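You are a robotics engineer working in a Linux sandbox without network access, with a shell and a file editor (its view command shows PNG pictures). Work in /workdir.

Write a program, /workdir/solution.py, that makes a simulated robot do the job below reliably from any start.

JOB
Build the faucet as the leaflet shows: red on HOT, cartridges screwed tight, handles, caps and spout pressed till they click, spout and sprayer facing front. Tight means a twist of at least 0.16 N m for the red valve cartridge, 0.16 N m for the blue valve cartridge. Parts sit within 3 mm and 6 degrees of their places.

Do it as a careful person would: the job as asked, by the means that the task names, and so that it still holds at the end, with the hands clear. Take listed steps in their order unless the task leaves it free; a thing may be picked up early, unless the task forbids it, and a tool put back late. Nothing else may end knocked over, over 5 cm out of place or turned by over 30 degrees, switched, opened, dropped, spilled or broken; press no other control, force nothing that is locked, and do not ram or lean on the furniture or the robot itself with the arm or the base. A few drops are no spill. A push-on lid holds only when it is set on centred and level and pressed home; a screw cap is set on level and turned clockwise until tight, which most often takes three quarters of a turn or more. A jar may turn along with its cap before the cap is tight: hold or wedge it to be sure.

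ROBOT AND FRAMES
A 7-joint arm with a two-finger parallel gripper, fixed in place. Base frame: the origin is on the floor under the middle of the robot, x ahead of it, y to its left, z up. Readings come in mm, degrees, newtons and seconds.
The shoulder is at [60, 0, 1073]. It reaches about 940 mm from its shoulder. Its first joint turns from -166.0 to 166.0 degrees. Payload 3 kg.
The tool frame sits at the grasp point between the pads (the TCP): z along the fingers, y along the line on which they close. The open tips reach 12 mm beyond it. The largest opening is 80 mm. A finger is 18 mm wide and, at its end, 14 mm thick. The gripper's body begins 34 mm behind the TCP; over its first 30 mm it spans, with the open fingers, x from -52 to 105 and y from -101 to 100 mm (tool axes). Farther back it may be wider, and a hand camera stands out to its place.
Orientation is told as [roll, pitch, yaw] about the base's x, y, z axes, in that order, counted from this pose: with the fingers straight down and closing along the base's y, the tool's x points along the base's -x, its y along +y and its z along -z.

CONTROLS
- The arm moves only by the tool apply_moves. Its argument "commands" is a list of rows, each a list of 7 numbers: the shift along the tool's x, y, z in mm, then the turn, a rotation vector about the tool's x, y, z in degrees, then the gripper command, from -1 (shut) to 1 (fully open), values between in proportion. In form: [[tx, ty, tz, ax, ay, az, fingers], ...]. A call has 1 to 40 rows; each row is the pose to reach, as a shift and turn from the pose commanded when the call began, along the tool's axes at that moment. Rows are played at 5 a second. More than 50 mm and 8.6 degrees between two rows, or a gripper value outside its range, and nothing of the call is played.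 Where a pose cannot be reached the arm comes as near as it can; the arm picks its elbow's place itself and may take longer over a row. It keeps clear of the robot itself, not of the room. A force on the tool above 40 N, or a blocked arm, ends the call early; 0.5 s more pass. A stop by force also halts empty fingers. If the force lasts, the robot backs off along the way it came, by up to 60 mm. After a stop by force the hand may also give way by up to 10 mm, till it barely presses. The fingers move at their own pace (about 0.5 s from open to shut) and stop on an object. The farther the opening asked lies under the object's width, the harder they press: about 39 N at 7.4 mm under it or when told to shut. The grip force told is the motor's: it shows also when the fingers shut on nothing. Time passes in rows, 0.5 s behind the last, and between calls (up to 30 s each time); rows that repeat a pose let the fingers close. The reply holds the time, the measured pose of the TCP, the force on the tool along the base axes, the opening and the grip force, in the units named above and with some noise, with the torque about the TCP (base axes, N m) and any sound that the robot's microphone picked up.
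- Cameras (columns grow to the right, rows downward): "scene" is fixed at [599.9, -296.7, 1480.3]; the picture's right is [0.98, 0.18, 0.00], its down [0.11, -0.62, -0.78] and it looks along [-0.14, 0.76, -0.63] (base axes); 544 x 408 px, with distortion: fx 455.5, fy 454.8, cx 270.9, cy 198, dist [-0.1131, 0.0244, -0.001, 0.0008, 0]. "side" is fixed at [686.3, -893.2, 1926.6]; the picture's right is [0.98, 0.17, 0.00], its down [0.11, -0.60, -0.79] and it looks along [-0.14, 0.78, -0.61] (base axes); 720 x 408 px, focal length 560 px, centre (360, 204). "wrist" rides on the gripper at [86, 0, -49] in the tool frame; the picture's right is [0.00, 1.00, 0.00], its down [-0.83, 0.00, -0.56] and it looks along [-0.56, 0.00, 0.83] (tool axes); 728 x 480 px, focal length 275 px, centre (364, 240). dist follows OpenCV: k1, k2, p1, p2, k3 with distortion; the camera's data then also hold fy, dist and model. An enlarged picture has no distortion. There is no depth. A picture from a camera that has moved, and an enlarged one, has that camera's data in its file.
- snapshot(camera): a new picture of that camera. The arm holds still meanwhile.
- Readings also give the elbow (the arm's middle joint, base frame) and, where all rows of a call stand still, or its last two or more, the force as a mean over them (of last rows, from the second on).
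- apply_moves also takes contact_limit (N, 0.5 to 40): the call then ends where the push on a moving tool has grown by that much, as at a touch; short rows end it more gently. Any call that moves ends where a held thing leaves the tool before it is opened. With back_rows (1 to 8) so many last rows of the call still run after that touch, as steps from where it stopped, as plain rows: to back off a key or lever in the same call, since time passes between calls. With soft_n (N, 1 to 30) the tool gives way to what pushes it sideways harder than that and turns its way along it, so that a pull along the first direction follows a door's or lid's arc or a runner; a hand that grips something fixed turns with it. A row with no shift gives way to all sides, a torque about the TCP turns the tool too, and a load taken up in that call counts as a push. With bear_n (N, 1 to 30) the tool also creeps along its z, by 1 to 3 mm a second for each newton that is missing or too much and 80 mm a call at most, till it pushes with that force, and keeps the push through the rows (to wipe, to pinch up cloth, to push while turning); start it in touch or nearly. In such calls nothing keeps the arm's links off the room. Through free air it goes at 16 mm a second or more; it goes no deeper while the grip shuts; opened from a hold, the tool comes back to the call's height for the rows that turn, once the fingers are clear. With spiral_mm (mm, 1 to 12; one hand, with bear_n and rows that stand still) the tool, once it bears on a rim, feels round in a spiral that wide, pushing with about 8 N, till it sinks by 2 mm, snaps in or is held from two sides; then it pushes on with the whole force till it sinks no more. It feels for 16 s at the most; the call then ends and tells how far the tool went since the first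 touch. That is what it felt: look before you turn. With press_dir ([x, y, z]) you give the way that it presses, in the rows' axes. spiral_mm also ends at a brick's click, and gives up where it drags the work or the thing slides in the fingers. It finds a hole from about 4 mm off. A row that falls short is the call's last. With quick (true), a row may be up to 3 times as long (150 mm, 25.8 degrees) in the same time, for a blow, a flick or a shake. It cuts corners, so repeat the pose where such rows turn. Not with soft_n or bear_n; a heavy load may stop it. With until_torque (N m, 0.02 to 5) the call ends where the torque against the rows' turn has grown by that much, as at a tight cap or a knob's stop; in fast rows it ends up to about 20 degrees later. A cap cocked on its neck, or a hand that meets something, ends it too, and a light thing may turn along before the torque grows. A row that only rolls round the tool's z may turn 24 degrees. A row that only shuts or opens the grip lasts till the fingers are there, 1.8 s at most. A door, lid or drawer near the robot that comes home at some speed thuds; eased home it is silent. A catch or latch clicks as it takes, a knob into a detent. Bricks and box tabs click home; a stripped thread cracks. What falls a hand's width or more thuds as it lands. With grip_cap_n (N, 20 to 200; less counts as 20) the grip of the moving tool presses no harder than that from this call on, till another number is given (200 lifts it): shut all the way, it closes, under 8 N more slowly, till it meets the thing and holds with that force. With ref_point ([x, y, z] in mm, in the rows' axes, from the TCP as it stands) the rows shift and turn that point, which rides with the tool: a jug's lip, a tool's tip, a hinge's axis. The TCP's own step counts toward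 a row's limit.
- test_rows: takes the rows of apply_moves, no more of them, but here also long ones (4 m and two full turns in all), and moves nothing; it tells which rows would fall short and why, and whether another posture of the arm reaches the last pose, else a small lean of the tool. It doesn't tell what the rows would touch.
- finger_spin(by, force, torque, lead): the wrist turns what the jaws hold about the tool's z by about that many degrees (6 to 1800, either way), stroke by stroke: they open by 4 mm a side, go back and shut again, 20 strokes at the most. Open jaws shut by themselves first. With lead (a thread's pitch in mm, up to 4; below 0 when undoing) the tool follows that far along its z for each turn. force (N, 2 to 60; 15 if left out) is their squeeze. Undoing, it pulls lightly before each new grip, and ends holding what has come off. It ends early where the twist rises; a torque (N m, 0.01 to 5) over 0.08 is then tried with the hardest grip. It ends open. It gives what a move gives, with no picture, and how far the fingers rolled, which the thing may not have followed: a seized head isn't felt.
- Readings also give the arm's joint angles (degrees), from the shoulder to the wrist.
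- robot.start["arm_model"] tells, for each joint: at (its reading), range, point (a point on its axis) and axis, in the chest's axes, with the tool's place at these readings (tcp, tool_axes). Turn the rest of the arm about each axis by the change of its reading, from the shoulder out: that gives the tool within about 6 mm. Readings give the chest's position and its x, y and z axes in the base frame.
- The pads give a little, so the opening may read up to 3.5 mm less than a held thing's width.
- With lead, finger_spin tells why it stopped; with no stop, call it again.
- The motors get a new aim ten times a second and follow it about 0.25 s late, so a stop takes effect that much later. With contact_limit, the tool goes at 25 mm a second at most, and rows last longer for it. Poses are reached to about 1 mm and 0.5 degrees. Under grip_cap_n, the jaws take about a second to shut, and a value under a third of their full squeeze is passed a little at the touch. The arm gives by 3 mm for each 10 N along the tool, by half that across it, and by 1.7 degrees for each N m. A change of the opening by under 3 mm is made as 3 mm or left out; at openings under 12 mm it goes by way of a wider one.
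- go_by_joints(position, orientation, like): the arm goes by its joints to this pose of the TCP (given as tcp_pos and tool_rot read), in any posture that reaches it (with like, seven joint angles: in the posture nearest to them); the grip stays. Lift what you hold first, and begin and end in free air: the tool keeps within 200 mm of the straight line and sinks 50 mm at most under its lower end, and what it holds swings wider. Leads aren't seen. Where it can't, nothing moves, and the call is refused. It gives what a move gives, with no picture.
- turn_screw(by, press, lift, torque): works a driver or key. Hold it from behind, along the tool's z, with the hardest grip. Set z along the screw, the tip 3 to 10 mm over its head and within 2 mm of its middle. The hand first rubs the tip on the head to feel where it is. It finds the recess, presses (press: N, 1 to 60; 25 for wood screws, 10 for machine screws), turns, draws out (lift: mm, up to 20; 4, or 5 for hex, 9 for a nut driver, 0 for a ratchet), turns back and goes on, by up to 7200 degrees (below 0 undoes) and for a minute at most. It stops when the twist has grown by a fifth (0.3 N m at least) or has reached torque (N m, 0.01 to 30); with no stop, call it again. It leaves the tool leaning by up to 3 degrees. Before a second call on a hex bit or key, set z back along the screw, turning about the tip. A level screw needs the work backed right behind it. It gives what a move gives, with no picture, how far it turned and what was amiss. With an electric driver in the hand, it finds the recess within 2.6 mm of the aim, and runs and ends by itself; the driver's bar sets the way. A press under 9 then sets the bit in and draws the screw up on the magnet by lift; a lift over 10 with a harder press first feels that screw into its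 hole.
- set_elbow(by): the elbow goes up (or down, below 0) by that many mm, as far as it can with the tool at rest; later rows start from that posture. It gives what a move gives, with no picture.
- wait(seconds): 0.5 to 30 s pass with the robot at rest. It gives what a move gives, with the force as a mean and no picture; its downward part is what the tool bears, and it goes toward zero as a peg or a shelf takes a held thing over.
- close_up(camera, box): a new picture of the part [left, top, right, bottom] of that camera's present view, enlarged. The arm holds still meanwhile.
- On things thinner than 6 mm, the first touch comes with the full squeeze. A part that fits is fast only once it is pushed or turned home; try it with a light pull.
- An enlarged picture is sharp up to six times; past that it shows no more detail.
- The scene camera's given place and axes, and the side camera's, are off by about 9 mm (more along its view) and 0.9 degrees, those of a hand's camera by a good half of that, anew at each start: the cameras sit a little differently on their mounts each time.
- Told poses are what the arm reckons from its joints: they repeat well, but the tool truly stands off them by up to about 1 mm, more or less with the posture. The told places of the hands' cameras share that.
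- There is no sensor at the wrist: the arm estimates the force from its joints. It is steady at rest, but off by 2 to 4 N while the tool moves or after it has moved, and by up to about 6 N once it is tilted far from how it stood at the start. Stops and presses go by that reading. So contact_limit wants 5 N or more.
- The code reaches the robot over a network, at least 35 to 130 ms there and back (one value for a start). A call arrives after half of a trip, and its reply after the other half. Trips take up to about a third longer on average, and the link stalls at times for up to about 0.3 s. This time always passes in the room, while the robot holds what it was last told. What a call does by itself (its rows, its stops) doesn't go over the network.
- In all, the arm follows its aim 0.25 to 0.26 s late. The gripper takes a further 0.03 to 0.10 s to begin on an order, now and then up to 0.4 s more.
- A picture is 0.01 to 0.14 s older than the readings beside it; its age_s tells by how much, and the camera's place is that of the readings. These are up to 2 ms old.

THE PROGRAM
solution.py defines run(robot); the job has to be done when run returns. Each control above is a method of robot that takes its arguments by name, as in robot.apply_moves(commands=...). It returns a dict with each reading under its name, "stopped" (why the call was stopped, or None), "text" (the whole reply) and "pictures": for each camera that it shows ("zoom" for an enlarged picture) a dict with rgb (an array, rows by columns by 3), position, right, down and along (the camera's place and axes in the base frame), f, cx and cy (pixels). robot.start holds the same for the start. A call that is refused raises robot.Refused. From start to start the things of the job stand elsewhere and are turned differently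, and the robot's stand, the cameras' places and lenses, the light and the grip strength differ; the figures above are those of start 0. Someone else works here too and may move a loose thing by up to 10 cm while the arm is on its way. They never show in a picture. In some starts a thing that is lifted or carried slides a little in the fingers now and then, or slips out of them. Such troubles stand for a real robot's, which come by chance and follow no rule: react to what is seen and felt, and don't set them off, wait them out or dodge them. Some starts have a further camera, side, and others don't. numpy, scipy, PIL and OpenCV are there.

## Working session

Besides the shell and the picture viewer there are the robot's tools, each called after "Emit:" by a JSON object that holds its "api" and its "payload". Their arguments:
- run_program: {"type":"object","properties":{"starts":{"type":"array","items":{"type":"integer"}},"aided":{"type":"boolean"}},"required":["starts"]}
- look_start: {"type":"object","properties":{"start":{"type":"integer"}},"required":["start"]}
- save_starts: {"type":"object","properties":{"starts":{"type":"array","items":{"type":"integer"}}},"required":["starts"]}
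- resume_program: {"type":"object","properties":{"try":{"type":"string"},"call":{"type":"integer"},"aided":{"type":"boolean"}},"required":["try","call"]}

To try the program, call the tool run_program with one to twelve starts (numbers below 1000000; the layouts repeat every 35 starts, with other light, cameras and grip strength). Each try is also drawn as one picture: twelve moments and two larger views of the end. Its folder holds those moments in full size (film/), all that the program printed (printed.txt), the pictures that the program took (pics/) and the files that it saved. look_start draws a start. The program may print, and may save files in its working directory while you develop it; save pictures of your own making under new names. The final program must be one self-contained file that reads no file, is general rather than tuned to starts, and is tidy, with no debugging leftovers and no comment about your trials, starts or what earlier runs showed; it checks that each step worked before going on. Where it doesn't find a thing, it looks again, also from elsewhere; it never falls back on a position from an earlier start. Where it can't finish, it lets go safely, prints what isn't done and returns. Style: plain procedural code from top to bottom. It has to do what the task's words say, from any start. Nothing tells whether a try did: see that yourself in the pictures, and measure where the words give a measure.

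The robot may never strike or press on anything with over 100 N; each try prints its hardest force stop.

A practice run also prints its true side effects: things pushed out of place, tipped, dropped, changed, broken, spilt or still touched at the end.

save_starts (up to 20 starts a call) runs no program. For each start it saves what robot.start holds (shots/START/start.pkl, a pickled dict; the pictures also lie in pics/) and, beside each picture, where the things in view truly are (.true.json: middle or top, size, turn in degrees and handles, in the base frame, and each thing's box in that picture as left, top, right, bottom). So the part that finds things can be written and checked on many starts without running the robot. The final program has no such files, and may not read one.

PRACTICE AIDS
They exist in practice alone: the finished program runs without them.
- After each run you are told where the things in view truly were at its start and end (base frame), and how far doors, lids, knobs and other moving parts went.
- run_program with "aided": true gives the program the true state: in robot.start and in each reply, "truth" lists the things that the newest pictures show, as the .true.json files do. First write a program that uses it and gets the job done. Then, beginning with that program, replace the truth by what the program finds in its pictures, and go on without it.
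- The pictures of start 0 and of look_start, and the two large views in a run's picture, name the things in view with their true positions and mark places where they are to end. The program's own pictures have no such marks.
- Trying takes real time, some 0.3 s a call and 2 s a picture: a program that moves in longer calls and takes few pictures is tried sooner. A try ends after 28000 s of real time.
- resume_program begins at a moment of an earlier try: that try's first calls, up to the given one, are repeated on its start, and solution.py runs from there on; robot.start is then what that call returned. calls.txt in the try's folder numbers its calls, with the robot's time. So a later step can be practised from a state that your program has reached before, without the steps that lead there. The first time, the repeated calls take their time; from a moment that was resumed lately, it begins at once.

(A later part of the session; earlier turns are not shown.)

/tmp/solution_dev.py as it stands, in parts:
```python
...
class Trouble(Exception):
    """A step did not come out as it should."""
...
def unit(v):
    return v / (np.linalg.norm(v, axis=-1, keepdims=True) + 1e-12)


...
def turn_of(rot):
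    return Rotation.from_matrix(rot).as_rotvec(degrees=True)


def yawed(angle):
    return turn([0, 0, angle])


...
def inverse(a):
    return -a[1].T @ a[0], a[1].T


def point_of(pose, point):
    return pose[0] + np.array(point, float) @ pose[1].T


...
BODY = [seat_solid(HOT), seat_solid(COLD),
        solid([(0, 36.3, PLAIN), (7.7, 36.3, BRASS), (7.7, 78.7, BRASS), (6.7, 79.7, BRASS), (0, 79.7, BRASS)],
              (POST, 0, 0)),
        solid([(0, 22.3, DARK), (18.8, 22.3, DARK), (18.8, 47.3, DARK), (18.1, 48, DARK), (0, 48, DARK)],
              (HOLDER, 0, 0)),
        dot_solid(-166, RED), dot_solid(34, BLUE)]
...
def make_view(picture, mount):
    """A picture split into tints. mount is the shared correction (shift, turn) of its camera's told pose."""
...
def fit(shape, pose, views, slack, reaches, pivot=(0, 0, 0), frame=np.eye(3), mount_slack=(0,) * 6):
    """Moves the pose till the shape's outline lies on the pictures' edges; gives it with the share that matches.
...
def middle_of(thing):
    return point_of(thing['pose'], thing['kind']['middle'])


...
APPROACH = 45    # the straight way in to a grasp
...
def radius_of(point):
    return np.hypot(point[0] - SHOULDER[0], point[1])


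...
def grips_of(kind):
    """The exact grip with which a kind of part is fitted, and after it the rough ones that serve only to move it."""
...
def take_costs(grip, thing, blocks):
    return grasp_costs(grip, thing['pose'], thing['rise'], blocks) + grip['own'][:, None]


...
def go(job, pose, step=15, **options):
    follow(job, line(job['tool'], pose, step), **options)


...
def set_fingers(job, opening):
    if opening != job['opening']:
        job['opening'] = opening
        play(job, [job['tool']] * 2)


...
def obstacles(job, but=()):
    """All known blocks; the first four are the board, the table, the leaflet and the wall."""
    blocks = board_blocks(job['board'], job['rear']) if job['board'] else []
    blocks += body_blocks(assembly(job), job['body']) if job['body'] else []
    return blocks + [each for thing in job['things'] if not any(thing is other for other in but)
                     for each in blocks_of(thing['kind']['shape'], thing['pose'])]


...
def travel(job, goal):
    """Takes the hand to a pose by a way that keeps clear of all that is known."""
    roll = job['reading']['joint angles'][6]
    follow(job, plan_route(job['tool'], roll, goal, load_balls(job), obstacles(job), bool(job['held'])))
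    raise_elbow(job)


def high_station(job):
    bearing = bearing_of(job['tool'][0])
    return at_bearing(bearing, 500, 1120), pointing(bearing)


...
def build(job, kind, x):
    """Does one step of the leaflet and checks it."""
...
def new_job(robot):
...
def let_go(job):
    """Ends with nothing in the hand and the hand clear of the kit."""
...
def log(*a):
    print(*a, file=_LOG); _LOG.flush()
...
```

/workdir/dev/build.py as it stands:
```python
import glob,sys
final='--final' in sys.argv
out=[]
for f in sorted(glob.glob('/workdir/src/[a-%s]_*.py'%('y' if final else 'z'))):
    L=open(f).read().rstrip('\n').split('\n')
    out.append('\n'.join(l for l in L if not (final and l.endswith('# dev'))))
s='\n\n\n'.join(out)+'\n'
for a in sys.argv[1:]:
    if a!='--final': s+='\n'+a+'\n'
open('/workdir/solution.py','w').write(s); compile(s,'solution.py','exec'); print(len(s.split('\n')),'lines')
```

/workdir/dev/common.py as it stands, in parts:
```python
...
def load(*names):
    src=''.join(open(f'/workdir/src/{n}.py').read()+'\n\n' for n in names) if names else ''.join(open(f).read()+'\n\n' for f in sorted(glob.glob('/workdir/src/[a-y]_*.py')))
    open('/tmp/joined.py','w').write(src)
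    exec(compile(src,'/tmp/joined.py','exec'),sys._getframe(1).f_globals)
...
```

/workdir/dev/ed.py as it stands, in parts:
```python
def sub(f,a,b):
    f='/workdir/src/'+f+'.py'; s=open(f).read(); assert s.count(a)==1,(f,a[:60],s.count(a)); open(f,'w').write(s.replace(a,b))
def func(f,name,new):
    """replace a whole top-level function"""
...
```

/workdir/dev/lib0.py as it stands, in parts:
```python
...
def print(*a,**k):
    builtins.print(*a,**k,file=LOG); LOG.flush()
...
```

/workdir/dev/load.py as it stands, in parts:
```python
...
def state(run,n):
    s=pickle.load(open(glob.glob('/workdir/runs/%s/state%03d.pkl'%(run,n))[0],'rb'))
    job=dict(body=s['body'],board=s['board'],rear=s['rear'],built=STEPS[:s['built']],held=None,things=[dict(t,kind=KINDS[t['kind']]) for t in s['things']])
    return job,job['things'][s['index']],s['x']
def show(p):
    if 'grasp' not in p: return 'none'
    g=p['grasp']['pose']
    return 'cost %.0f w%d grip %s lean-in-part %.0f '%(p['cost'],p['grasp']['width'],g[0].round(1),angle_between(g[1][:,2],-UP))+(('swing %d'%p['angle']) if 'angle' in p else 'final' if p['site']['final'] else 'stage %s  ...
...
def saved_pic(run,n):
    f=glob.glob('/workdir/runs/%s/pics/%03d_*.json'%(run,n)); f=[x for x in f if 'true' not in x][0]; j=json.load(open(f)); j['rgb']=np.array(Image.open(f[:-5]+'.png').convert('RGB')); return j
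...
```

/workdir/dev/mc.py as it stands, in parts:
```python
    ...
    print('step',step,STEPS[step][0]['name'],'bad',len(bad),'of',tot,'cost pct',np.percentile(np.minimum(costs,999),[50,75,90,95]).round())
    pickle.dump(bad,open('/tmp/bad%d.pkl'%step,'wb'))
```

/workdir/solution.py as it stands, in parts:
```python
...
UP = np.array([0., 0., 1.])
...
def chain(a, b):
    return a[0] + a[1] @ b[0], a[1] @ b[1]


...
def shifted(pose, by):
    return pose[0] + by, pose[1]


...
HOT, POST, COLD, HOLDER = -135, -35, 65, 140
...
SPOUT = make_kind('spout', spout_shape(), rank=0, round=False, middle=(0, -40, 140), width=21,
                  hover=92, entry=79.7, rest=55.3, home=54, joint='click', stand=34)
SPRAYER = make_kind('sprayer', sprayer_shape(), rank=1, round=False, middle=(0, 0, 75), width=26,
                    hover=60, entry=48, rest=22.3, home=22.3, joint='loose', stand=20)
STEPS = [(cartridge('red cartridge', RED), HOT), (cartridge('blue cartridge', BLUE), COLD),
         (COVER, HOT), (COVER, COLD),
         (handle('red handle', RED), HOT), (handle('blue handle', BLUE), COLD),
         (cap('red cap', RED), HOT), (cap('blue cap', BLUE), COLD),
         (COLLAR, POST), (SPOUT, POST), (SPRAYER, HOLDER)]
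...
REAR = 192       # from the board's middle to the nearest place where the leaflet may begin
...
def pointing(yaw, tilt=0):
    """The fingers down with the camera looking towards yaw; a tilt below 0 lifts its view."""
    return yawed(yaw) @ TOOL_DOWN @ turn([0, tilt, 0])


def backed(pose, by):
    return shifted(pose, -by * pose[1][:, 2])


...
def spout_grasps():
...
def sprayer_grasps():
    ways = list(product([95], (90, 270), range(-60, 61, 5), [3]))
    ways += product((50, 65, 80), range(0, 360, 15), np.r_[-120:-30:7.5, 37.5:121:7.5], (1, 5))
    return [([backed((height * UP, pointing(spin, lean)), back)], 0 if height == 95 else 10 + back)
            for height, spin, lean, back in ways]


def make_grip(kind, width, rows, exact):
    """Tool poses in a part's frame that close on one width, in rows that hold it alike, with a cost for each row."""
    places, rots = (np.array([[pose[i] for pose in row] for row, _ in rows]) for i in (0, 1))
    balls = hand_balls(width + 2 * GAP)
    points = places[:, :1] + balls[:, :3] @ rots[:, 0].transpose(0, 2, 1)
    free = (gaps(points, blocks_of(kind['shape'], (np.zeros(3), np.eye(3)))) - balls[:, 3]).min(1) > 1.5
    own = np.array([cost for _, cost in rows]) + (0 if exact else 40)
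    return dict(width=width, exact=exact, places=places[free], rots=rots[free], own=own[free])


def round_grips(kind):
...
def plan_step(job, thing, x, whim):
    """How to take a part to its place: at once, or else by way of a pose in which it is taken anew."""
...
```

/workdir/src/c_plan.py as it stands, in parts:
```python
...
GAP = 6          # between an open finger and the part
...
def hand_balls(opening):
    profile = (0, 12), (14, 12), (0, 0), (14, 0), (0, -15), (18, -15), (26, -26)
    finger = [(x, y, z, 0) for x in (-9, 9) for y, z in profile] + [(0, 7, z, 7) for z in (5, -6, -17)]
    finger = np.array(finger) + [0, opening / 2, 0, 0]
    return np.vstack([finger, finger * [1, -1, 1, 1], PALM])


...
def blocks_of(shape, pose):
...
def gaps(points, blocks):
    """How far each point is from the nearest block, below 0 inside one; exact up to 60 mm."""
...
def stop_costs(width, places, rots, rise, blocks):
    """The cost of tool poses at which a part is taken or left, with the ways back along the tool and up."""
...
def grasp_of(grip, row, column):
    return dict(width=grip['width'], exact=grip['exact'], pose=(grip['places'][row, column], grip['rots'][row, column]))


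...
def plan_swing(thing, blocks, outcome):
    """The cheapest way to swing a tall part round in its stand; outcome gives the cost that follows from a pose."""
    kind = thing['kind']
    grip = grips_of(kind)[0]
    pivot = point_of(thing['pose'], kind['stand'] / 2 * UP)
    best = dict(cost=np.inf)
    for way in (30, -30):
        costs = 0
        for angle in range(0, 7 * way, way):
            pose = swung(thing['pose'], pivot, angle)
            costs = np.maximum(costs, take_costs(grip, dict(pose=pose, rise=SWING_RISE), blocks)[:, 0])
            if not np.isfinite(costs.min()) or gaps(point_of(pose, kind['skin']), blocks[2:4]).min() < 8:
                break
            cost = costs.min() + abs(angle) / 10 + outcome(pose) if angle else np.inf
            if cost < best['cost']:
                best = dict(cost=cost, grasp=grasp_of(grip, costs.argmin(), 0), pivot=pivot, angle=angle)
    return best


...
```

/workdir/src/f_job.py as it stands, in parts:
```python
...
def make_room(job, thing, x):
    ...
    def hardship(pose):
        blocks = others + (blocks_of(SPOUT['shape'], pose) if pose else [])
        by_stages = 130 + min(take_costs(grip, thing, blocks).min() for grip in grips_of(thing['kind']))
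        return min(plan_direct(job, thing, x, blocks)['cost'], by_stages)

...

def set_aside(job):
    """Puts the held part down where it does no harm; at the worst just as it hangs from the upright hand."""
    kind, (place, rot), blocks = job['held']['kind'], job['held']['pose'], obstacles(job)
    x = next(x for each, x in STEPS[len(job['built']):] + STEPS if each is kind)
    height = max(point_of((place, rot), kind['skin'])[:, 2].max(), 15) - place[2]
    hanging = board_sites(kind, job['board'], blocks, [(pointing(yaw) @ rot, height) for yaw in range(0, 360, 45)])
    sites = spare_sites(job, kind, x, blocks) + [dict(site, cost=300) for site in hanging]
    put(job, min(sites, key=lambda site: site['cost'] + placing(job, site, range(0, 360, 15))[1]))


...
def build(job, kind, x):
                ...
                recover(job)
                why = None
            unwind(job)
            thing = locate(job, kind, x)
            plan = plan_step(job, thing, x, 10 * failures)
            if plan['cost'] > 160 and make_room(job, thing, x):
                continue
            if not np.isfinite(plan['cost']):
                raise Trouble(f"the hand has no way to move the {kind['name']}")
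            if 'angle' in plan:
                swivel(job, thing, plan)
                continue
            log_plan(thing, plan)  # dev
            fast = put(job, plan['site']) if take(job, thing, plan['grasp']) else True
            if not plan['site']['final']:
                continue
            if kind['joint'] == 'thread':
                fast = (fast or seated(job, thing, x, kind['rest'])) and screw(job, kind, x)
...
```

```bash
cd /workdir && cat > /tmp/why.py <<'EOF'
import sys,time; sys.path.insert(0,'dev')
from load import *
step=int(sys.argv[1])
bad=pickle.load(open('/tmp/bad%d.pkl'%step,'rb'))
import collections; C=collections.Counter()
for run,k,pose in bad:
    job,thing,x=state(run,k); thing['pose']=pose; thing['rise']=50
    G=grips_of(thing['kind'])
    f=lambda bl:np.isfinite(min(take_costs(g,thing,bl).min() for g in G))
    blocks=obstacles(job,[thing])
    r=[f(blocks[:2]),f(blocks[:8]),f(obstacles(dict(job,built=[],things=[]))),f(obstacles(dict(job,built=job['built'][:9],things=[]))),f(blocks)]
    tag=['board','leaflet/stands','body','handles','spout/things','ok'][(r+[False]).index(False)]
    C[tag]+=1
    m=point_of(inverse(job['body']),middle_of(thing))
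    if len(sys.argv)>2: print(run,tag,'body frame',m.round(),'axis',(job['body'][1].T@pose[1][:,2]).round(1),'board frame',point_of(inverse(job['board']),middle_of(thing)).round(),'r %.0f'%radius_of(middle_of(thing)),'bodyyaw %.0f'%((turn_of(job['body'][1])[2]-turn_of(job['board'][1])[2]+180)%360-180))
print(C)
EOF
export OMP_NUM_THREADS=1 OPENBLAS_NUM_THREADS=1; python3 /tmp/why.py 10 v | sort -k2,2 | awk 'NR%2==1 || /Counter/' | cut -c1-150; python3 /tmp/why.py 0 v;python3 /tmp/why.py 2 v; python3 /tmp/why.py 7 v
```

```text
Counter({'leaflet/stands': 94, 'board': 18, 'spout/things': 8, 'body': 6, 'handles': 2})
030_start68 board body frame [279.  55.  15.] axis [-0.9 -0.4  0. ] board frame [301. 159.  15.] r 863 bodyyaw 2
030_start68 board body frame [347.  29.  15.] axis [-1. -0.  0.] board frame [370. 134.  15.] r 867 bodyyaw 2
034_start79 board body frame [-202. -162.   15.] axis [-0.9 -0.3  0. ] board frame [256. 156.  15.] r 830 bodyyaw 165
034_start80 board body frame [ 91. -91.  15.] axis [0.9 0.4 0. ] board frame [-54. 140.  15.] r 849 bodyyaw 180
034_start80 board body frame [-200. -113.   15.] axis [ 1.  -0.1  0. ] board frame [237. 159.  15.] r 876 bodyyaw 180
035_start85 board body frame [238.   6.  15.] axis [-1.   0.2  0. ] board frame [242. 142.  15.] r 813 bodyyaw 2
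035_start88 board body frame [345. 130.  15.] axis [ 1. -0.  0.] board frame [346. 161.  15.] r 856 bodyyaw -1
035_start92 board body frame [-313.  -47.   15.] axis [-1.   0.1  0. ] board frame [278. 135.  15.] r 802 bodyyaw 178
035_start92 board body frame [-357.  -58.   15.] axis [ 1.  -0.2  0. ] board frame [323. 145.  15.] r 821 bodyyaw 178
030_start64 body body frame [ 97. -87.  15.] axis [-0.7  0.7  0. ] board frame [-82. 131.  15.] r 674 bodyyaw -170
034_start71 body body frame [200.  65.  15.] axis [-0.2  1.   0. ] board frame [200. 108.  15.] r 614 bodyyaw 1
035_start95 body body frame [203.  16.  15.] axis [0.1 1.  0. ] board frame [204.  51.  15.] r 645 bodyyaw -0
035_start91 handles body frame [143. -82.  15.] axis [0.8 0.6 0. ] board frame [144. -46.  15.] r 588 bodyyaw -0
030_start57 leaflet/stands body frame [-276.  -24.   15.] axis [-0.9 -0.4  0. ] board frame [245. 109.  15.] r 773 bodyyaw 178
030_start57 leaflet/stands body frame [-346.   14.   15.] axis [-0.1  1.   0. ] board frame [314.  69.  15.] r 748 bodyyaw 178
030_start60 leaflet/stands body frame [183. 103.  15.] axis [ 0.8 -0.6  0. ] board frame [184. 138.  15.] r 730 bodyyaw -0
030_start60 leaflet/stands body frame [271.  13.  15.] axis [-0.4 -0.9  0. ] board frame [272.  47.  15.] r 656 bodyyaw -0
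030_start61 leaflet/stands body frame [  14. -250.   15.] axis [-0.6 -0.8  0. ] board frame [199. 122.  15.] r 723 bodyyaw 114
030_start61 leaflet/stands body frame [ -39. -395.   15.] axis [0.9 0.4 0. ] board frame [353. 132.  15.] r 770 bodyyaw 114
030_start62 leaflet/stands body frame [ -37. -156.   15.] axis [-1.   0.1  0. ] board frame [ 39. 160.  15.] r 706 bodyyaw -179
030_start63 leaflet/stands body frame [349.  23.  15.] axis [ 0.9 -0.4  0. ] board frame [349.  60.  15.] r 667 bodyyaw -0
030_start64 leaflet/stands body frame [-208.  -51.   15.] axis [ 0.8 -0.6  0. ] board frame [225. 152.  15.] r 674 bodyyaw -170
030_start64 leaflet/stands body frame [-273.    4.   15.] axis [0.7 0.7 0. ] board frame [298. 109.  15.] r 649 bodyyaw -170
030_start65 leaflet/stands body frame [334.  26.  15.] axis [ 0.8 -0.6  0. ] board frame [330.  69.  15.] r 651 bodyyaw 1
030_start67 leaflet/stands body frame [138.  90.  15.] axis [ 1.  -0.1  0. ] board frame [140. 127.  15.] r 778 bodyyaw -1
030_start67 leaflet/stands body frame [255.  67.  15.] axis [-0.4  0.9  0. ] board frame [257. 102.  15.] r 785 bodyyaw -1
030_start68 leaflet/stands body frame [244. -39.  15.] axis [0.9 0.4 0. ] board frame [269.  64.  15.] r 762 bodyyaw 2
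030_start68 leaflet/stands body frame [277. -29.  15.] axis [-0.9  0.4  0. ] board frame [302.  75.  15.] r 785 bodyyaw 2
030_start69 leaflet/stands body frame [-225.   26.   15.] axis [ 0.6 -0.8  0. ] board frame [215.  69.  15.] r 583 bodyyaw -172
030_start69 leaflet/stands body frame [-262.  -46.   15.] axis [0.9 0.4 0. ] board frame [241. 146.  15.] r 664 bodyyaw -172
030_start69 leaflet/stands body frame [-269.  -43.   15.] axis [1.  0.3 0. ] board frame [249. 143.  15.] r 664 bodyyaw -172
034_start58 leaflet/stands body frame [234.  68.  15.] axis [-1.   0.1  0. ] board frame [235. 104.  15.] r 722 bodyyaw -1
034_start70 leaflet/stands body frame [267.  55.  15.] axis [-0.2  1.   0. ] board frame [263.  94.  15.] r 781 bodyyaw 1
034_start70 leaflet/stands body frame [302.  81.  15.] axis [-0.  1.  0.] board frame [297. 121.  15.] r 818 bodyyaw 1
034_start71 leaflet/stands body frame [250.  97.  15.] axis [1.  0.2 0. ] board frame [249. 141.  15.] r 659 bodyyaw 1
034_start71 leaflet/stands body frame [272.  49.  15.] axis [ 0.9 -0.3  0. ] board frame [272.  93.  15.] r 621 bodyyaw 1
034_start73 leaflet/stands body frame [253.  25.  15.] axis [-1.  -0.1  0. ] board frame [237. 141.  15.] r 750 bodyyaw -1
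034_start73 leaflet/stands body frame [326.  -2.  15.] axis [-0.7 -0.7  0. ] board frame [310. 112.  15.] r 736 bodyyaw -1
034_start74 leaflet/stands body frame [372. 125.  15.] axis [-0.9 -0.5  0. ] board frame [374. 160.  15.] r 799 bodyyaw -0
034_start75 leaflet/stands body frame [270.  16.  15.] axis [-0.5 -0.9  0. ] board frame [266.  57.  15.] r 574 bodyyaw 0
034_start78 leaflet/stands body frame [278.   4.  15.] axis [ 0.1 -1.   0. ] board frame [313.  86.  15.] r 767 bodyyaw 2
034_start79 leaflet/stands body frame [ 21. -81.  15.] axis [-1.  -0.1  0. ] board frame [ 20. 134.  15.] r 787 bodyyaw 165
034_start80 leaflet/stands body frame [-234.  -15.   15.] axis [-0.1  1.   0. ] board frame [270.  61.  15.] r 788 bodyyaw 180
034_start81 leaflet/stands body frame [209. 114.  15.] axis [0.9 0.5 0. ] board frame [212. 151.  15.] r 748 bodyyaw 1
034_start82 leaflet/stands body frame [211.  44.  15.] axis [-0.4  0.9  0. ] board frame [211.  82.  15.] r 615 bodyyaw -1
035_start85 leaflet/stands body frame [254.  22.  15.] axis [1.  0.3 0. ] board frame [258. 158.  15.] r 833 bodyyaw 2
035_start85 leaflet/stands body frame [312.  13.  15.] axis [1.  0.3 0. ] board frame [316. 152.  15.] r 846 bodyyaw 2
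035_start86 leaflet/stands body frame [353.  45.  15.] axis [-0.7 -0.8  0. ] board frame [367.  68.  15.] r 746 bodyyaw 3
035_start87 leaflet/stands body frame [251.  92.  15.] axis [1. 0. 0.] board frame [251. 128.  15.] r 776 bodyyaw 0
035_start89 leaflet/stands body frame [196.  73.  15.] axis [-0.9  0.5  0. ] board frame [172. 155.  15.] r 721 bodyyaw -8
035_start90 leaflet/stands body frame [238.  89.  15.] axis [-0.9 -0.5  0. ] board frame [233. 153.  15.] r 723 bodyyaw -5
035_start91 leaflet/stands body frame [194.  98.  15.] axis [-1.   0.1  0. ] board frame [195. 133.  15.] r 771 bodyyaw -0
035_start91 leaflet/stands body frame [223.  10.  15.] axis [-1.  0.  0.] board frame [224.  46.  15.] r 689 bodyyaw -0
035_start92 leaflet/stands body frame [-273.  -21.   15.] axis [-0.6 -0.8  0. ] board frame [238. 110.  15.] r 770 bodyyaw 178
035_start93 leaflet/stands body frame [225.  22.  15.] axis [ 0.5 -0.9  0. ] board frame [225.  59.  15.] r 676 bodyyaw -1
035_start93 leaflet/stands body frame [362.  90.  15.] axis [-0.7  0.7  0. ] board frame [363. 125.  15.] r 792 bodyyaw -1
035_start94 leaflet/stands body frame [229. 136.  15.] axis [ 1.  -0.1  0. ] board frame [235. 127.  15.] r 734 bodyyaw -17
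035_start94 leaflet/stands body frame [304. 111.  15.] axis [-0.8  0.6  0. ] board frame [300.  81.  15.] r 706 bodyyaw -17
035_start95 leaflet/stands body frame [257. 101.  15.] axis [ 0.9 -0.4  0. ] board frame [257. 136.  15.] r 738 bodyyaw -0
035_start95 leaflet/stands body frame [270.  24.  15.] axis [0.8 0.5 0. ] board frame [270.  59.  15.] r 666 bodyyaw -0
030_start61 spout/things body frame [  64. -218.   15.] axis [ 1.  -0.3  0. ] board frame [149. 154.  15.] r 750 bodyyaw 114
030_start62 spout/things body frame [-125. -115.   15.] axis [-0.2  1.   0. ] board frame [127. 121.  15.] r 690 bodyyaw -179
034_start79 spout/things body frame [-111. -118.   15.] axis [0.5 0.8 0. ] board frame [157. 137.  15.] r 794 bodyyaw 165
034_start79 spout/things body frame [-95. -91.  15.] axis [0.5 0.9 0. ] board frame [135. 114.  15.] r 769 bodyyaw 165
030_start57 board body frame [238. -37.  14.] axis [ 0.7 -0.8  0. ] board frame [-269.  142.   14.] r 886 bodyyaw 178
034_start80 body body frame [-118. -112.   14.] axis [-0.9 -0.3  0. ] board frame [155. 160.  14.] r 865 bodyyaw 180
035_start88 spout/things body frame [-305.  113.   14.] axis [ 1.  -0.3  0. ] board frame [-304.  152.   14.] r 827 bodyyaw -1
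035_start90 spout/things body frame [-295.  -38.   14.] axis [-1.  -0.1  0. ] board frame [-309.   71.   14.] r 568 bodyyaw -5
035_start92 board body frame [268. -46.  14.] axis [-0.6  0.8  0. ] board frame [-302.  156.   14.] r 908 bodyyaw 178
035_start92 board body frame [273. -39.  14.] axis [-0.9  0.4  0. ] board frame [-307.  149.   14.] r 905 bodyyaw 178
Counter({'board': 3, 'spout/things': 2, 'body': 1})
030_start65 spout/things body frame [-393.   93.   24.] axis [-0.6 -0.8  0. ] board frame [-398.  129.   24.] r 832 bodyyaw 1
030_start68 spout/things body frame [-393.  -51.   24.] axis [-0.8 -0.6  0. ] board frame [-368.   35.   24.] r 775 bodyyaw 2
034_start73 spout/things body frame [-314. -122.   24.] axis [-0.9  0.4  0. ] board frame [-331.    3.   24.] r 760 bodyyaw -1
034_start73 spout/things body frame [-381.  -21.   24.] axis [-0.9 -0.3  0. ] board frame [-397.  105.   24.] r 881 bodyyaw -1
034_start75 spout/things body frame [-346.  -10.   24.] axis [ 0.4 -0.9  0. ] board frame [-350.   28.   24.] r 638 bodyyaw 0
034_start78 spout/things body frame [-394.  -16.   24.] axis [ 0.6 -0.8  0. ] board frame [-357.   41.   24.] r 696 bodyyaw 2
Counter({'spout/things': 6})
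030_start60 body body frame [ 62. -65.  10.] axis [0.7 0.7 0. ] board frame [ 62. -30.  10.] r 560 bodyyaw -0
030_start60 handles body frame [ 50. -71.  10.] axis [ 0.5 -0.8  0. ] board frame [ 49. -36.  10.] r 555 bodyyaw -0
035_start90 handles body frame [70. 68. 10.] axis [0.7 0.7 0. ] board frame [ 64. 146.  10.] r 647 bodyyaw -5
035_start92 handles body frame [67. 68. 10.] axis [-0.8  0.6  0. ] board frame [-106.   36.   10.] r 721 bodyyaw 178
035_start95 handles body frame [ 59. -71.  10.] axis [1.  0.2 0. ] board frame [ 59. -35.  10.] r 555 bodyyaw -0
Counter({'handles': 4, 'body': 1})
```

```bash
cd /workdir && cp -r src /tmp/src_036 && cp solution.py /tmp/solution_final_036.py && cat dev/ed.py && python3 - <<'EOF'
import sys; sys.path.insert(0,'dev')
from ed import *
sub('c_plan','''def make_grip(kind''','''def tube_grasps(piece, heights):
    """Tool poses all round a solid's axis at some heights on it, leaning far either way."""
    ways = product(heights, range(0, 360, 15), np.r_[-150:-29:15, 30:151:15], (4, 8))
    return [([chain((piece['at'], piece['axes'].T), backed((height * UP, pointing(spin, lean)), back))], back)
            for height, spin, lean, back in ways]


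def make_grip(kind''')
func('c_plan','grips_of','''def sprayer_grips():
    shaft, head = SPRAYER['shape']
    rough = [(26, shaft, range(42, 95, 13)), (21, shaft, (4, 15)), (27, head, (24, 28))]
    return ([make_grip(SPRAYER, SPRAYER['width'], sprayer_grasps(), True)]
            + [make_grip(SPRAYER, width, tube_grasps(piece, heights), False) for width, piece, heights in rough])


def grips_of(kind):
    """The exact grip with which a kind of part is fitted, and after it the rough ones that serve only to move it."""
    if 'grips' not in kind and kind is SPOUT:
        kind['grips'] = [make_grip(kind, kind['width'], spout_grasps(), True)]
    elif 'grips' not in kind:
        kind['grips'] = round_grips(kind) if kind['round'] else sprayer_grips()
    return kind['grips']
''')
EOF
export OMP_NUM_THREADS=1 OPENBLAS_NUM_THREADS=1
python3 - <<'EOF'
import sys,time; sys.path.insert(0,'/workdir/dev')
from load import *
t=time.time(); G=grips_of(SPRAYER); print([g['places'].shape for g in G],time.time()-t)
body,board,pose=pickle.load(open('/tmp/s96.pkl','rb'))
pose=shifted(pose,-4*UP)
job=dict(body=body,board=board,rear=REAR,built=STEPS[:10],held=None,things=[])
thing=dict(kind=SPRAYER,pose=pose,rise=50); job['things']=[thing]
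blocks=obstacles(job,[thing])
for g in G:
    t=time.time(); c=take_costs(g,thing,blocks); print(np.isfinite(c).sum(),c.min(),time.time()-t)
t=time.time(); print(show(plan_step(job,thing,HOLDER,0)),time.time()-t)
EOF
python3 /tmp/why.py 10 v | sort -k2,2 | grep -v " ok " | cut -c1-150
```

```text
def sub(f,a,b):
    f='/workdir/src/'+f+'.py'; s=open(f).read(); assert s.count(a)==1,(f,a[:60],s.count(a)); open(f,'w').write(s.replace(a,b))
def func(f,name,new):
    """replace a whole top-level function"""
    import re
    f='/workdir/src/'+f+'.py'; s=open(f).read()
    m=re.search(r'^def %s\(.*?(?=^\S|\Z)'%name,s,re.S|re.M); assert m,(f,name)
    m=re.search(r'^def %s\([^\n]*\n(?:(?:[ \t][^\n]*)?\n|[ \t][^\n]*\Z)*'%name,s,re.M)
    new=new.strip('\n'); s=s[:m.start()]+(new+'\n\n\n' if new else '')+s[m.end():]
    open(f,'w').write(s.rstrip('\n')+'\n')
[(1748, 1, 3), (1519, 1, 3), (1186, 1, 3), (502, 1, 3)] 0.8197078704833984
0 inf 0.14695215225219727
0 inf 0.13950705528259277
0 inf 0.05981278419494629
0 inf 0.04979729652404785
none 1.5902278423309326
Counter({'ok': 91, 'leaflet/stands': 14, 'body': 10, 'spout/things': 6, 'board': 6, 'handles': 1})
030_start68 board body frame [279.  55.  15.] axis [-0.9 -0.4  0. ] board frame [301. 159.  15.] r 863 bodyyaw 2
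030_start68 board body frame [292.  43.  15.] axis [ 0.8 -0.6  0. ] board frame [314. 147.  15.] r 856 bodyyaw 2
030_start68 board body frame [347.  29.  15.] axis [-1. -0.  0.] board frame [370. 134.  15.] r 867 bodyyaw 2
034_start80 board body frame [ 91. -91.  15.] axis [0.9 0.4 0. ] board frame [-54. 140.  15.] r 849 bodyyaw 180
034_start80 board body frame [-200. -113.   15.] axis [ 1.  -0.1  0. ] board frame [237. 159.  15.] r 876 bodyyaw 180
034_start80 board body frame [-71. -97.  15.] axis [1.  0.1 0. ] board frame [108. 144.  15.] r 846 bodyyaw 180
030_start60 body body frame [183. 103.  15.] axis [ 0.8 -0.6  0. ] board frame [184. 138.  15.] r 730 bodyyaw -0
030_start63 body body frame [189. -19.  15.] axis [-0.1 -1.   0. ] board frame [190.  19.  15.] r 600 bodyyaw -0
030_start67 body body frame [138.  90.  15.] axis [ 1.  -0.1  0. ] board frame [140. 127.  15.] r 778 bodyyaw -1
030_start69 body body frame [ 78. -88.  15.] axis [0.8 0.6 0. ] board frame [-101.  139.   15.] r 659 bodyyaw -172
034_start79 body body frame [ 21. -81.  15.] axis [-1.  -0.1  0. ] board frame [ 20. 134.  15.] r 787 bodyyaw 165
034_start80 body body frame [-14. -89.  15.] axis [0.9 0.4 0. ] board frame [ 51. 137.  15.] r 838 bodyyaw 180
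035_start84 body body frame [183.  82.  15.] axis [-0.4  0.9  0. ] board frame [188. 117.  15.] r 738 bodyyaw -0
035_start87 body body frame [160.  82.  15.] axis [ 1.  -0.1  0. ] board frame [160. 119.  15.] r 754 bodyyaw 0
035_start95 body body frame [164.  91.  15.] axis [ 0.9 -0.4  0. ] board frame [165. 126.  15.] r 716 bodyyaw -0
035_start95 body body frame [203.  16.  15.] axis [0.1 1.  0. ] board frame [204.  51.  15.] r 645 bodyyaw -0
034_start80 handles body frame [-234.  -15.   15.] axis [-0.1  1.   0. ] board frame [270.  61.  15.] r 788 bodyyaw 180
030_start61 leaflet/stands body frame [  69. -227.   15.] axis [-0.  1.  0.] board frame [155. 163.  15.] r 759 bodyyaw 114
030_start61 leaflet/stands body frame [ 102. -125.   15.] axis [0. 1. 0.] board frame [ 49. 152.  15.] r 748 bodyyaw 114
030_start62 leaflet/stands body frame [ -37. -156.   15.] axis [-1.   0.1  0. ] board frame [ 39. 160.  15.] r 706 bodyyaw -179
030_start64 leaflet/stands body frame [ 52. -98.  15.] axis [1.  0.1 0. ] board frame [-40. 151.  15.] r 682 bodyyaw -170
030_start69 leaflet/stands body frame [-23. -96.  15.] axis [ 1.  -0.3  0. ] board frame [ -2. 161.  15.] r 662 bodyyaw -172
030_start69 leaflet/stands body frame [-262.  -46.   15.] axis [0.9 0.4 0. ] board frame [241. 146.  15.] r 664 bodyyaw -172
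030_start69 leaflet/stands body frame [-265.  -51.   15.] axis [0.9 0.4 0. ] board frame [244. 151.  15.] r 670 bodyyaw -172
030_start69 leaflet/stands body frame [-269.  -43.   15.] axis [1.  0.3 0. ] board frame [249. 143.  15.] r 664 bodyyaw -172
034_start74 leaflet/stands body frame [372. 125.  15.] axis [-0.9 -0.5  0. ] board frame [374. 160.  15.] r 799 bodyyaw -0
034_start75 leaflet/stands body frame [353. 107.  15.] axis [-1.  0.  0.] board frame [349. 148.  15.] r 692 bodyyaw 0
034_start78 leaflet/stands body frame [306.  70.  15.] axis [ 1.  -0.3  0. ] board frame [339. 153.  15.] r 838 bodyyaw 2
034_start79 leaflet/stands body frame [-202. -162.   15.] axis [-0.9 -0.3  0. ] board frame [256. 156.  15.] r 830 bodyyaw 165
035_start88 leaflet/stands body frame [345. 130.  15.] axis [ 1. -0.  0.] board frame [346. 161.  15.] r 856 bodyyaw -1
035_start90 leaflet/stands body frame [238.  89.  15.] axis [-0.9 -0.5  0. ] board frame [233. 153.  15.] r 723 bodyyaw -5
030_start61 spout/things body frame [  14. -250.   15.] axis [-0.6 -0.8  0. ] board frame [199. 122.  15.] r 723 bodyyaw 114
030_start61 spout/things body frame [  36. -132.   15.] axis [ 0.9 -0.5  0. ] board frame [82. 94. 15.] r 689 bodyyaw 114
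030_start62 spout/things body frame [-125. -115.   15.] axis [-0.2  1.   0. ] board frame [127. 121.  15.] r 690 bodyyaw -179
030_start62 spout/things body frame [-83. -93.  15.] axis [-0.9  0.5  0. ] board frame [86. 97. 15.] r 656 bodyyaw -179
034_start79 spout/things body frame [-111. -118.   15.] axis [0.5 0.8 0. ] board frame [157. 137.  15.] r 794 bodyyaw 165
034_start79 spout/things body frame [-95. -91.  15.] axis [0.5 0.9 0. ] board frame [135. 114.  15.] r 769 bodyyaw 165
```

```bash
cd /workdir && python3 - <<'EOF'
import sys; sys.path.insert(0,'dev')
from ed import *
s=open('src/c_plan.py').read()
a='''                best = dict(cost=cost, grasp=grasp_of(grip, costs.argmin(), 0), pivot=pivot, angle=angle)
    return best
'''
assert s.count(a)==1
s=s.replace(a,a+'''

def least_take_cost(thing, blocks):
    return min(take_costs(grip, thing, blocks).min() for grip in grips_of(thing['kind']))


def plan_nudge(thing, board, blocks):
    """The cheapest way to push a thing with the shut fingers to where it can be taken: the first pose and the push."""
    points, own = point_of(thing['pose'], thing['kind']['skin']), blocks_of(thing['kind']['shape'], thing['pose'])
    rots = np.array([pointing(yaw, lean) for yaw, lean in product(range(0, 360, 15), range(-60, 61, 15))])
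    balls = hand_balls(0)
    hand = balls[:, :3] @ rots.transpose(0, 2, 1)
    heights = max(points[:, 2].min(), board[0][2] - 12) + 5 - (hand[..., 2] - balls[:, 3]).min(1)
    bounds = np.maximum(abs(point_of(inverse(board), middle_of(thing))[:2]) + 10, [390, 135])
    room = min(gaps(points + 4 * UP, blocks).min(), 2) - 1
    best = dict(cost=np.inf)
    for way in (yawed(heading)[:, 0] for heading in range(0, 360, 15)):
        starts = middle_of(thing) * [1, 1, 0] + np.outer(heights, UP)
        for _ in range(30):
            starts[(gaps(starts[:, None] + hand, own) - balls[:, 3]).min(1) < 6] -= 3 * way
        costs = stop_costs(-2 * GAP, starts, rots, 50, blocks + own)
        for length in range(15, 151, 15):
            after = dict(thing, pose=shifted(thing['pose'], length * way))
            costs = np.maximum(costs, stop_costs(-2 * GAP, starts + (length + 6) * way, rots, 50, blocks))
            cost = costs.min() + length / 3
            if (cost >= best['cost'] or gaps(points + length * way + 4 * UP, blocks).min() < room
                    or (abs(point_of(inverse(board), middle_of(after))[:2]) > bounds).any()):
                break
            cost += min(least_take_cost(after, blocks), 400 - length / 2) if length % 30 == 0 else np.inf
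            if cost < best['cost']:
                best = dict(cost=cost, start=(starts[costs.argmin()], rots[costs.argmin()]), push=length * way)
    return best
''')
open('src/c_plan.py','w').write(s)
sub('f_job',"130 + min(take_costs(grip, thing, blocks).min() for grip in grips_of(thing['kind']))","130 + least_take_cost(thing, blocks)")
EOF
cat > /tmp/nud.py <<'EOF'
import sys,time; sys.path.insert(0,'/workdir/dev')
from load import *
def tell(tag,job,thing):
    blocks=obstacles(job,[thing])
    if np.isfinite(least_take_cost(thing,blocks)): return
    t=time.time(); p=plan_nudge(thing,job['board'],blocks)
    if 'push' in p:
        after=least_take_cost(dict(thing,pose=shifted(thing['pose'],p['push'])),blocks)
        print(tag,point_of(inverse(job['board']),middle_of(thing)).round(),'cost %.0f'%p['cost'],'push',(job['board'][1].T@p['push']).round(),'tool z',(job['board'][1].T@p['start'][1][:,2]).round(1),'after %.0f'%after,'%.0fs'%(time.time()-t),flush=True)
    else: print(tag,point_of(inverse(job['board']),middle_of(thing)).round(),'r %.0f'%radius_of(middle_of(thing)),'NONE',flush=True)
for step in sys.argv[1:]:
    if step=='96':
        body,board,pose=pickle.load(open('/tmp/s96.pkl','rb')); pose=shifted(pose,-4*UP)
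        thing=dict(kind=SPRAYER,pose=pose,rise=50); tell('96',dict(body=body,board=board,rear=REAR,built=STEPS[:10],held=None,things=[thing]),thing); continue
    for run,k,pose in pickle.load(open('/tmp/bad%s.pkl'%step,'rb')):
        job,thing,x=state(run,k); thing['pose']=pose; thing['rise']=50; tell(step+' '+run,job,thing)
EOF
export OMP_NUM_THREADS=1 OPENBLAS_NUM_THREADS=1
python3 /tmp/nud.py 10 > /tmp/a.txt 2>&1 & python3 /tmp/nud.py 96 7 0 2 9 > /tmp/b.txt 2>&1; wait; cat /tmp/b.txt /tmp/a.txt
```

```text
96 [128.  47.  15.] cost 122 push [79. 44.  0.] tool z [-0.8  0.2 -0.5] after 43 40s
7 030_start60 [ 62. -30.  10.] cost 105 push [ -0. -60.   0.] tool z [-0.6  0.4 -0.7] after 42 70s
7 030_start60 [ 49. -36.  10.] cost 102 push [ -8. -29.   0.] tool z [-0.6  0.4 -0.7] after 48 68s
7 035_start90 [ 64. 146.  10.] r 647 NONE
7 035_start92 [-106.   36.   10.] cost 107 push [  8. -29.   0.] tool z [-0.8  0.4 -0.5] after 47 55s
7 035_start95 [ 59. -35.  10.] cost 113 push [-30. -52.   0.] tool z [-0.6  0.4 -0.7] after 51 71s
0 030_start57 [-269.  142.   14.] r 886 NONE
0 034_start80 [155. 160.  14.] cost 407 push [30. -1.  0.] tool z [ 0.   0.5 -0.9] after 335 10s
0 035_start88 [-304.  152.   14.] r 827 NONE
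0 035_start90 [-309.   71.   14.] r 568 NONE
0 035_start92 [-302.  156.   14.] r 908 NONE
0 035_start92 [-307.  149.   14.] r 905 NONE
2 030_start65 [-398.  129.   24.] r 832 NONE
2 030_start68 [-368.   35.   24.] r 775 NONE
2 034_start73 [-331.    3.   24.] cost 233 push [-26. -14.   0.] tool z [-0.8  0.3 -0.5] after 120 13s
2 034_start73 [-397.  105.   24.] r 881 NONE
2 034_start75 [-350.   28.   24.] cost 825 push [-29.   8.   0.] tool z [-0.1 -0.3 -1. ] after inf 10s
2 034_start78 [-357.   41.   24.] r 696 NONE
9 030_start57 [-347.  122.   15.] r 906 NONE
9 035_start92 [-339.  105.   15.] cost 466 push [-30.  -0.   0.] tool z [ 0.2  0.7 -0.7] after inf 16s
10 030_start60 [184. 138.  15.] cost 105 push [ 58. -16.   0.] tool z [-0.3  0.6 -0.7] after 42 19s
10 030_start61 [ 49. 152.  15.] r 748 NONE
10 030_start61 [199. 122.  15.] cost 94 push [-29.  -7.   0.] tool z [-0.3  0.4 -0.9] after 54 18s
10 030_start61 [82. 94. 15.] cost 118 push [-26.  15.   0.] tool z [-0.7 -0.2 -0.7] after 67 18s
10 030_start61 [155. 163.  15.] r 759 NONE
10 030_start62 [ 39. 160.  15.] r 706 NONE
10 030_start62 [127. 121.  15.] r 690 NONE
10 030_start62 [86. 97. 15.] cost 452 push [-30.  -1.   0.] tool z [-0.4 -0.3 -0.9] after inf 10s
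10 030_start63 [190.  19.  15.] cost 93 push [ 30. -52.   0.] tool z [-0.5  0.5 -0.7] after 32 30s
10 030_start64 [-40. 151.  15.] cost 430 push [29.  8.  0.] tool z [ 0.  0. -1.] after inf 10s
10 030_start67 [140. 127.  15.] cost 422 push [-29.   8.   0.] tool z [ 0.  0. -1.] after inf 12s
10 030_start68 [314. 147.  15.] cost 144 push [-26. -14.   0.] tool z [-0.2  0.7 -0.7] after 91 11s
10 030_start68 [301. 159.  15.] cost 341 push [-16. -26.   0.] tool z [-0.2  0.7 -0.7] after 284 12s
10 030_start68 [370. 134.  15.] cost 175 push [-90.   2.   0.] tool z [-0.2  0.8 -0.5] after 93 10s
10 030_start69 [241. 146.  15.] cost 94 push [ 45. -40.   0.] tool z [-0.4  0.6 -0.7] after 32 22s
10 030_start69 [244. 151.  15.] cost 98 push [ 45. -40.   0.] tool z [-0.4  0.6 -0.7] after 36 22s
10 030_start69 [ -2. 161.  15.] r 662 NONE
10 030_start69 [-101.  139.   15.] cost 423 push [30.  2.  0.] tool z [-0.1 -0.3 -1. ] after inf 11s
10 030_start69 [249. 143.  15.] cost 99 push [ 22. -20.   0.] tool z [ 0.  0. -1.] after 58 20s
10 034_start74 [374. 160.  15.] cost 118 push [  8. -29.   0.] tool z [-0.5  0.5 -0.7] after 74 14s
10 034_start75 [349. 148.  15.] cost 100 push [ 26. -15.   0.] tool z [-0.   0.3 -1. ] after 60 16s
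10 034_start78 [339. 153.  15.] cost 130 push [-26. -15.   0.] tool z [-0.2  0.7 -0.7] after 79 13s
10 034_start79 [157. 137.  15.] r 794 NONE
10 034_start79 [135. 114.  15.] r 769 NONE
10 034_start79 [256. 156.  15.] cost 127 push [ 14. -27.   0.] tool z [-0.3  0.6 -0.7] after 75 16s
10 034_start79 [ 20. 134.  15.] r 787 NONE
10 034_start80 [270.  61.  15.] cost 93 push [ 51. -32.   0.] tool z [-0.3  0.6 -0.7] after 33 24s
10 034_start80 [237. 159.  15.] cost 607 push [-29.   9.   0.] tool z [ 0.1  0.5 -0.9] after inf 8s
10 034_start80 [-54. 140.  15.] r 849 NONE
10 034_start80 [ 51. 137.  15.] r 838 NONE
10 034_start80 [108. 144.  15.] r 846 NONE
10 035_start84 [188. 117.  15.] cost 101 push [ 15. -26.   0.] tool z [-0.1  0.3 -1. ] after 63 13s
10 035_start87 [160. 119.  15.] cost 144 push [60.  1.  0.] tool z [-0.5  0.5 -0.7] after 77 15s
10 035_start88 [346. 161.  15.] cost 130 push [  0. -30.   0.] tool z [-0.2  0.7 -0.7] after 74 14s
10 035_start90 [233. 153.  15.] cost 108 push [ 26. -15.   0.] tool z [ 0.   0.3 -1. ] after 76 17s
10 035_start95 [165. 126.  15.] cost 275 push [29. -8.  0.] tool z [-0.4  0.6 -0.7] after 213 12s
10 035_start95 [204.  51.  15.] cost 80 push [ 15. -58.   0.] tool z [-0.2 -0.2 -1. ] after 32 26s
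```

```bash
cd /workdir && python3 - <<'EOF'
import sys; sys.path.insert(0,'dev')
from ed import *
func('c_plan','plan_nudge','''def pushes(thing, board, blocks):
    """The ways to push a thing over the board with the shut fingers, each as cost, first tool pose and push."""
    points, own = point_of(thing['pose'], thing['kind']['skin']), blocks_of(thing['kind']['shape'], thing['pose'])
    rots = np.array([pointing(yaw, lean) for yaw, lean in product(range(0, 360, 15), range(-60, 61, 15))])
    balls, middle = hand_balls(0), middle_of(thing)
    hand = balls[:, :3] @ rots.transpose(0, 2, 1)
    heights = max(points[:, 2].min(), board[0][2] - 12) + 5 - (hand[..., 2] - balls[:, 3]).min(1)
    bounds = np.maximum(abs(point_of(inverse(board), middle)[:2]) + 10, [390, 135])
    found = []
    for way in (yawed(heading)[:, 0] for heading in range(0, 360, 15)):
        starts = middle * [1, 1, 0] + np.outer(heights, UP)
        for _ in range(30):
            starts[(gaps(starts[:, None] + hand, own) - balls[:, 3]).min(1) < GAP] -= 3 * way
        costs = stop_costs(-2 * GAP, starts, rots, 50, blocks + own)
        for length in range(0, 151, 15):
            push = length * way
            costs = np.maximum(costs, stop_costs(-2 * GAP, starts + push + GAP * way, rots, 50, blocks))
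            astray = (abs(point_of(inverse(board), middle + push)[:2]) > bounds).any()
            if astray or not np.isfinite(costs.min()) or gaps(points + push + 4 * UP, blocks).min() < -1.5:
                break
            if length and length % 30 == 0:
                found.append((costs.min() + length / 3, (starts[costs.argmin()], rots[costs.argmin()]), push))
    return found


def plan_nudge(thing, board, blocks):
    """The cheapest way to push a thing to where it can be taken."""
    best = dict(cost=np.inf)
    for cost, start, push in sorted(pushes(thing, board, blocks), key=lambda each: each[0]):
        if cost + 40 < best['cost']:
            cost += least_take_cost(dict(thing, pose=shifted(thing['pose'], push)), blocks)
            best = min(best, dict(cost=cost, start=start, push=push), key=lambda plan: plan['cost'])
    return best
''')
sub('f_job','''def set_aside(job):''','''def nudge(job, thing):
    """Pushes a thing that lies where no grasp fits into the open."""
    plan = plan_nudge(thing, job['board'], obstacles(job, [thing]))
    if not np.isfinite(plan['cost']):
        raise Trouble(f"the hand has no way to move the {thing['kind']['name']}")
    end = shifted(plan['start'], plan['push'])
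    log('   NUDGE', thing['kind']['name'], 'cost %.0f' % plan['cost'], plan['start'][0].round(), plan['start'][1][:, 2].round(2), plan['push'].round())  # dev
    set_fingers(job, 0)
    travel(job, backed(plan['start'], APPROACH))
    go(job, plan['start'], 4, contact_limit=9)
    go(job, shifted(end, GAP * unit(plan['push'])), 3, contact_limit=9)
    thing['pose'] = shifted(thing['pose'], plan['push'])
    go(job, end, 3)
    go(job, backed(end, APPROACH), 10)
    travel(job, high_station(job))


def set_aside(job):''')
sub('f_job','''                raise Trouble(f"the hand has no way to move the {kind['name']}")
''','''                nudge(job, thing)
                continue
''')
EOF
grep -n "def build" -A45 src/f_job.py | head -60; grep -n "def run" -A20 src/f_job.py; python3 /tmp/nud.py 96
```

```text
307:def build(job, kind, x):
308-    """Does one step of the leaflet and checks it."""
309-    why, failures = None, 0
310-    for _ in range(12):
311-        try:
312-            if why:
313-                recover(job)
314-                why = None
315-            unwind(job)
316-            thing = locate(job, kind, x)
317-            plan = plan_step(job, thing, x, 10 * failures)
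318-            if plan['cost'] > 160 and make_room(job, thing, x):
319-                continue
320-            if not np.isfinite(plan['cost']):
321-                nudge(job, thing)
322-                continue
323-            if 'angle' in plan:
324-                swivel(job, thing, plan)
325-                continue
326-            log_plan(thing, plan)  # dev
327-            fast = put(job, plan['site']) if take(job, thing, plan['grasp']) else True
328-            if not plan['site']['final']:
329-                continue
330-            if kind['joint'] == 'thread':
331-                fast = (fast or seated(job, thing, x, kind['rest'])) and screw(job, kind, x)
332-            if (fast or kind['joint'] == 'loose') and seated(job, thing, x, kind['home']):
333-                job['things'].pop()
334-                job['built'].append((kind, x))
335-                return
336-            raise Trouble(f"the {kind['name']} is not home")
337-        except Trouble as trouble:
338-            log('TROUBLE', trouble)  # dev
339-            why, failures = trouble, failures + 1
340-    raise why or Trouble(f"the {kind['name']} did not get to its place")
341-
342-
343-# ---------------------------------------------------------------- the job
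344-
345-def new_job(robot):
346-    job = dict(robot=robot, held=None, body=None, board=None, things=[], built=[], lenses={}, snaps=0, surveys=0,
347-               rear=REAR, opening=min(robot.start['grip_width'], 80))
348-    note(job, robot.start)
349-    for name in ('wrist', 'scene'):
350-        view = make_view(robot.start['pictures'][name], np.zeros(6))
351-        pose = view['place'], view['axes'].T
352-        job['lenses'][name] = dict(pose=chain(inverse(job['tool']), pose) if name == 'wrist' else pose, f=view['f'],
386:def run(robot):
387-    job = new_job(robot)
388-    try:
389-        list_parts(job, first_look(job))
390-        align_scene_camera(job)
391-        for kind, x in STEPS:
392-            log('=====', kind['name'], x, job['reading']['clock'])  # dev
393-            build(job, kind, x)
394-    except (Trouble, Lost, robot.Refused) as why:
395-        print(f'Stopped: {why}. Not done:', ', '.join(kind['name'] for kind, _ in STEPS[len(job['built']):]))
396-    try:
397-        let_go(job)
398-    except (Trouble, robot.Refused) as why:
399-        print(f'The hand could not be drawn clear: {why}.')
96 [128.  47.  15.] cost 122 push [79. 44.  0.] tool z [-0.8  0.2 -0.5] after 43 38s
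```

```bash
cd /workdir && cat > /tmp/mk96.py <<'EOF'
import sys,time; sys.path.insert(0,'/workdir/dev')
from load import *
run='036_start96'
body,board,_=pickle.load(open('/tmp/s96.pkl','rb'))
z=sorted(int(f.split('/')[-1][:3]) for f in glob.glob('runs/%s/pics/*_zoom.json'%run))
mount=np.zeros(6); views=[make_view(saved_pic(run,n),mount) for n in z[:5]]
for v in views: v['clear'][-120:]=v['clear'][-120:]
body,score=fit(BODY,body,views,(8,8,8,0,0,2),(12,10,8,5,3,2,1.2,1),mount_slack=(6,6,6,.6,.6,.6)); print('#',score,body[0],mount)
sm=np.zeros(6); v=make_view(saved_pic(run,z[5]),sm); print('#',v['place']); fits=[]
for shift in [(x,y) for x in (0,-24,24) for y in (0,-24,24)]:
    sm[:]=*shift,0,0,0,0; s=fit(BODY,body,[v],(0,)*6,(18,14,10,6,4,2),mount_slack=(8,8,12,.9,.9,.9))[1]; fits.append((s,sm.tolist()))
print('#',max(fits))
P=lambda p:'(np.array(%s), np.array(%s))'%(p[0].tolist(),p[1].tolist())
board=(np.r_[board[0][:2],body[0][2]],board[1])
print('''def run(robot):
    robot.start['pictures'] = {name: robot.snapshot(camera=name)['pictures'][name] for name in ('wrist', 'scene')}
    job = new_job(robot)
    job.update(body=%s, board=%s, built=STEPS[:10], surveys=1)
    job['lenses']['wrist']['mount'][:] = %s; job['lenses']['scene']['mount'][:] = %s
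    try:
        build(job, SPRAYER, HOLDER)
    except (Trouble, Lost) as why:
        print(why)
    let_go(job)
'''%(P(body),P(board),mount.tolist(),max(fits)[1]))
EOF
python3 /tmp/mk96.py > /tmp/h96.py; cat /tmp/h96.py | cut -c1-200; python3 dev/build.py "$(cat /tmp/h96.py)"
```

```text
# 0.7255915066696544 [390.35745026 517.05896918 752.02013019] [ 0.99454123 -3.51564931 -6.95604888 -0.48781898 -0.24948847  0.1487912 ]
# [ 586.  -114.3 1571.5]
# (np.float64(0.7212611180502218), [6.071580029363394, -16.640054105486136, 4.65796213532795, -0.5436978312500284, -0.08826681039386826, 0.7491002720107354])
def run(robot):
    robot.start['pictures'] = {name: robot.snapshot(camera=name)['pictures'][name] for name in ('wrist', 'scene')}
    job = new_job(robot)
    job.update(body=(np.array([390.35745025650846, 517.0589691805174, 752.0201301934852]), np.array([[0.3453796370044475, -0.9384630553957231, -1.877618851869611e-19], [0.9384630553957231, 0.345379637
    job['lenses']['wrist']['mount'][:] = [0.9945412313789056, -3.515649312739325, -6.956048876914632, -0.48781897870742097, -0.24948846766781566, 0.14879120393333112]; job['lenses']['scene']['mount'][
    try:
        build(job, SPRAYER, HOLDER)
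    except (Trouble, Lost) as why:
        print(why)
    let_go(job)

1944 lines
```

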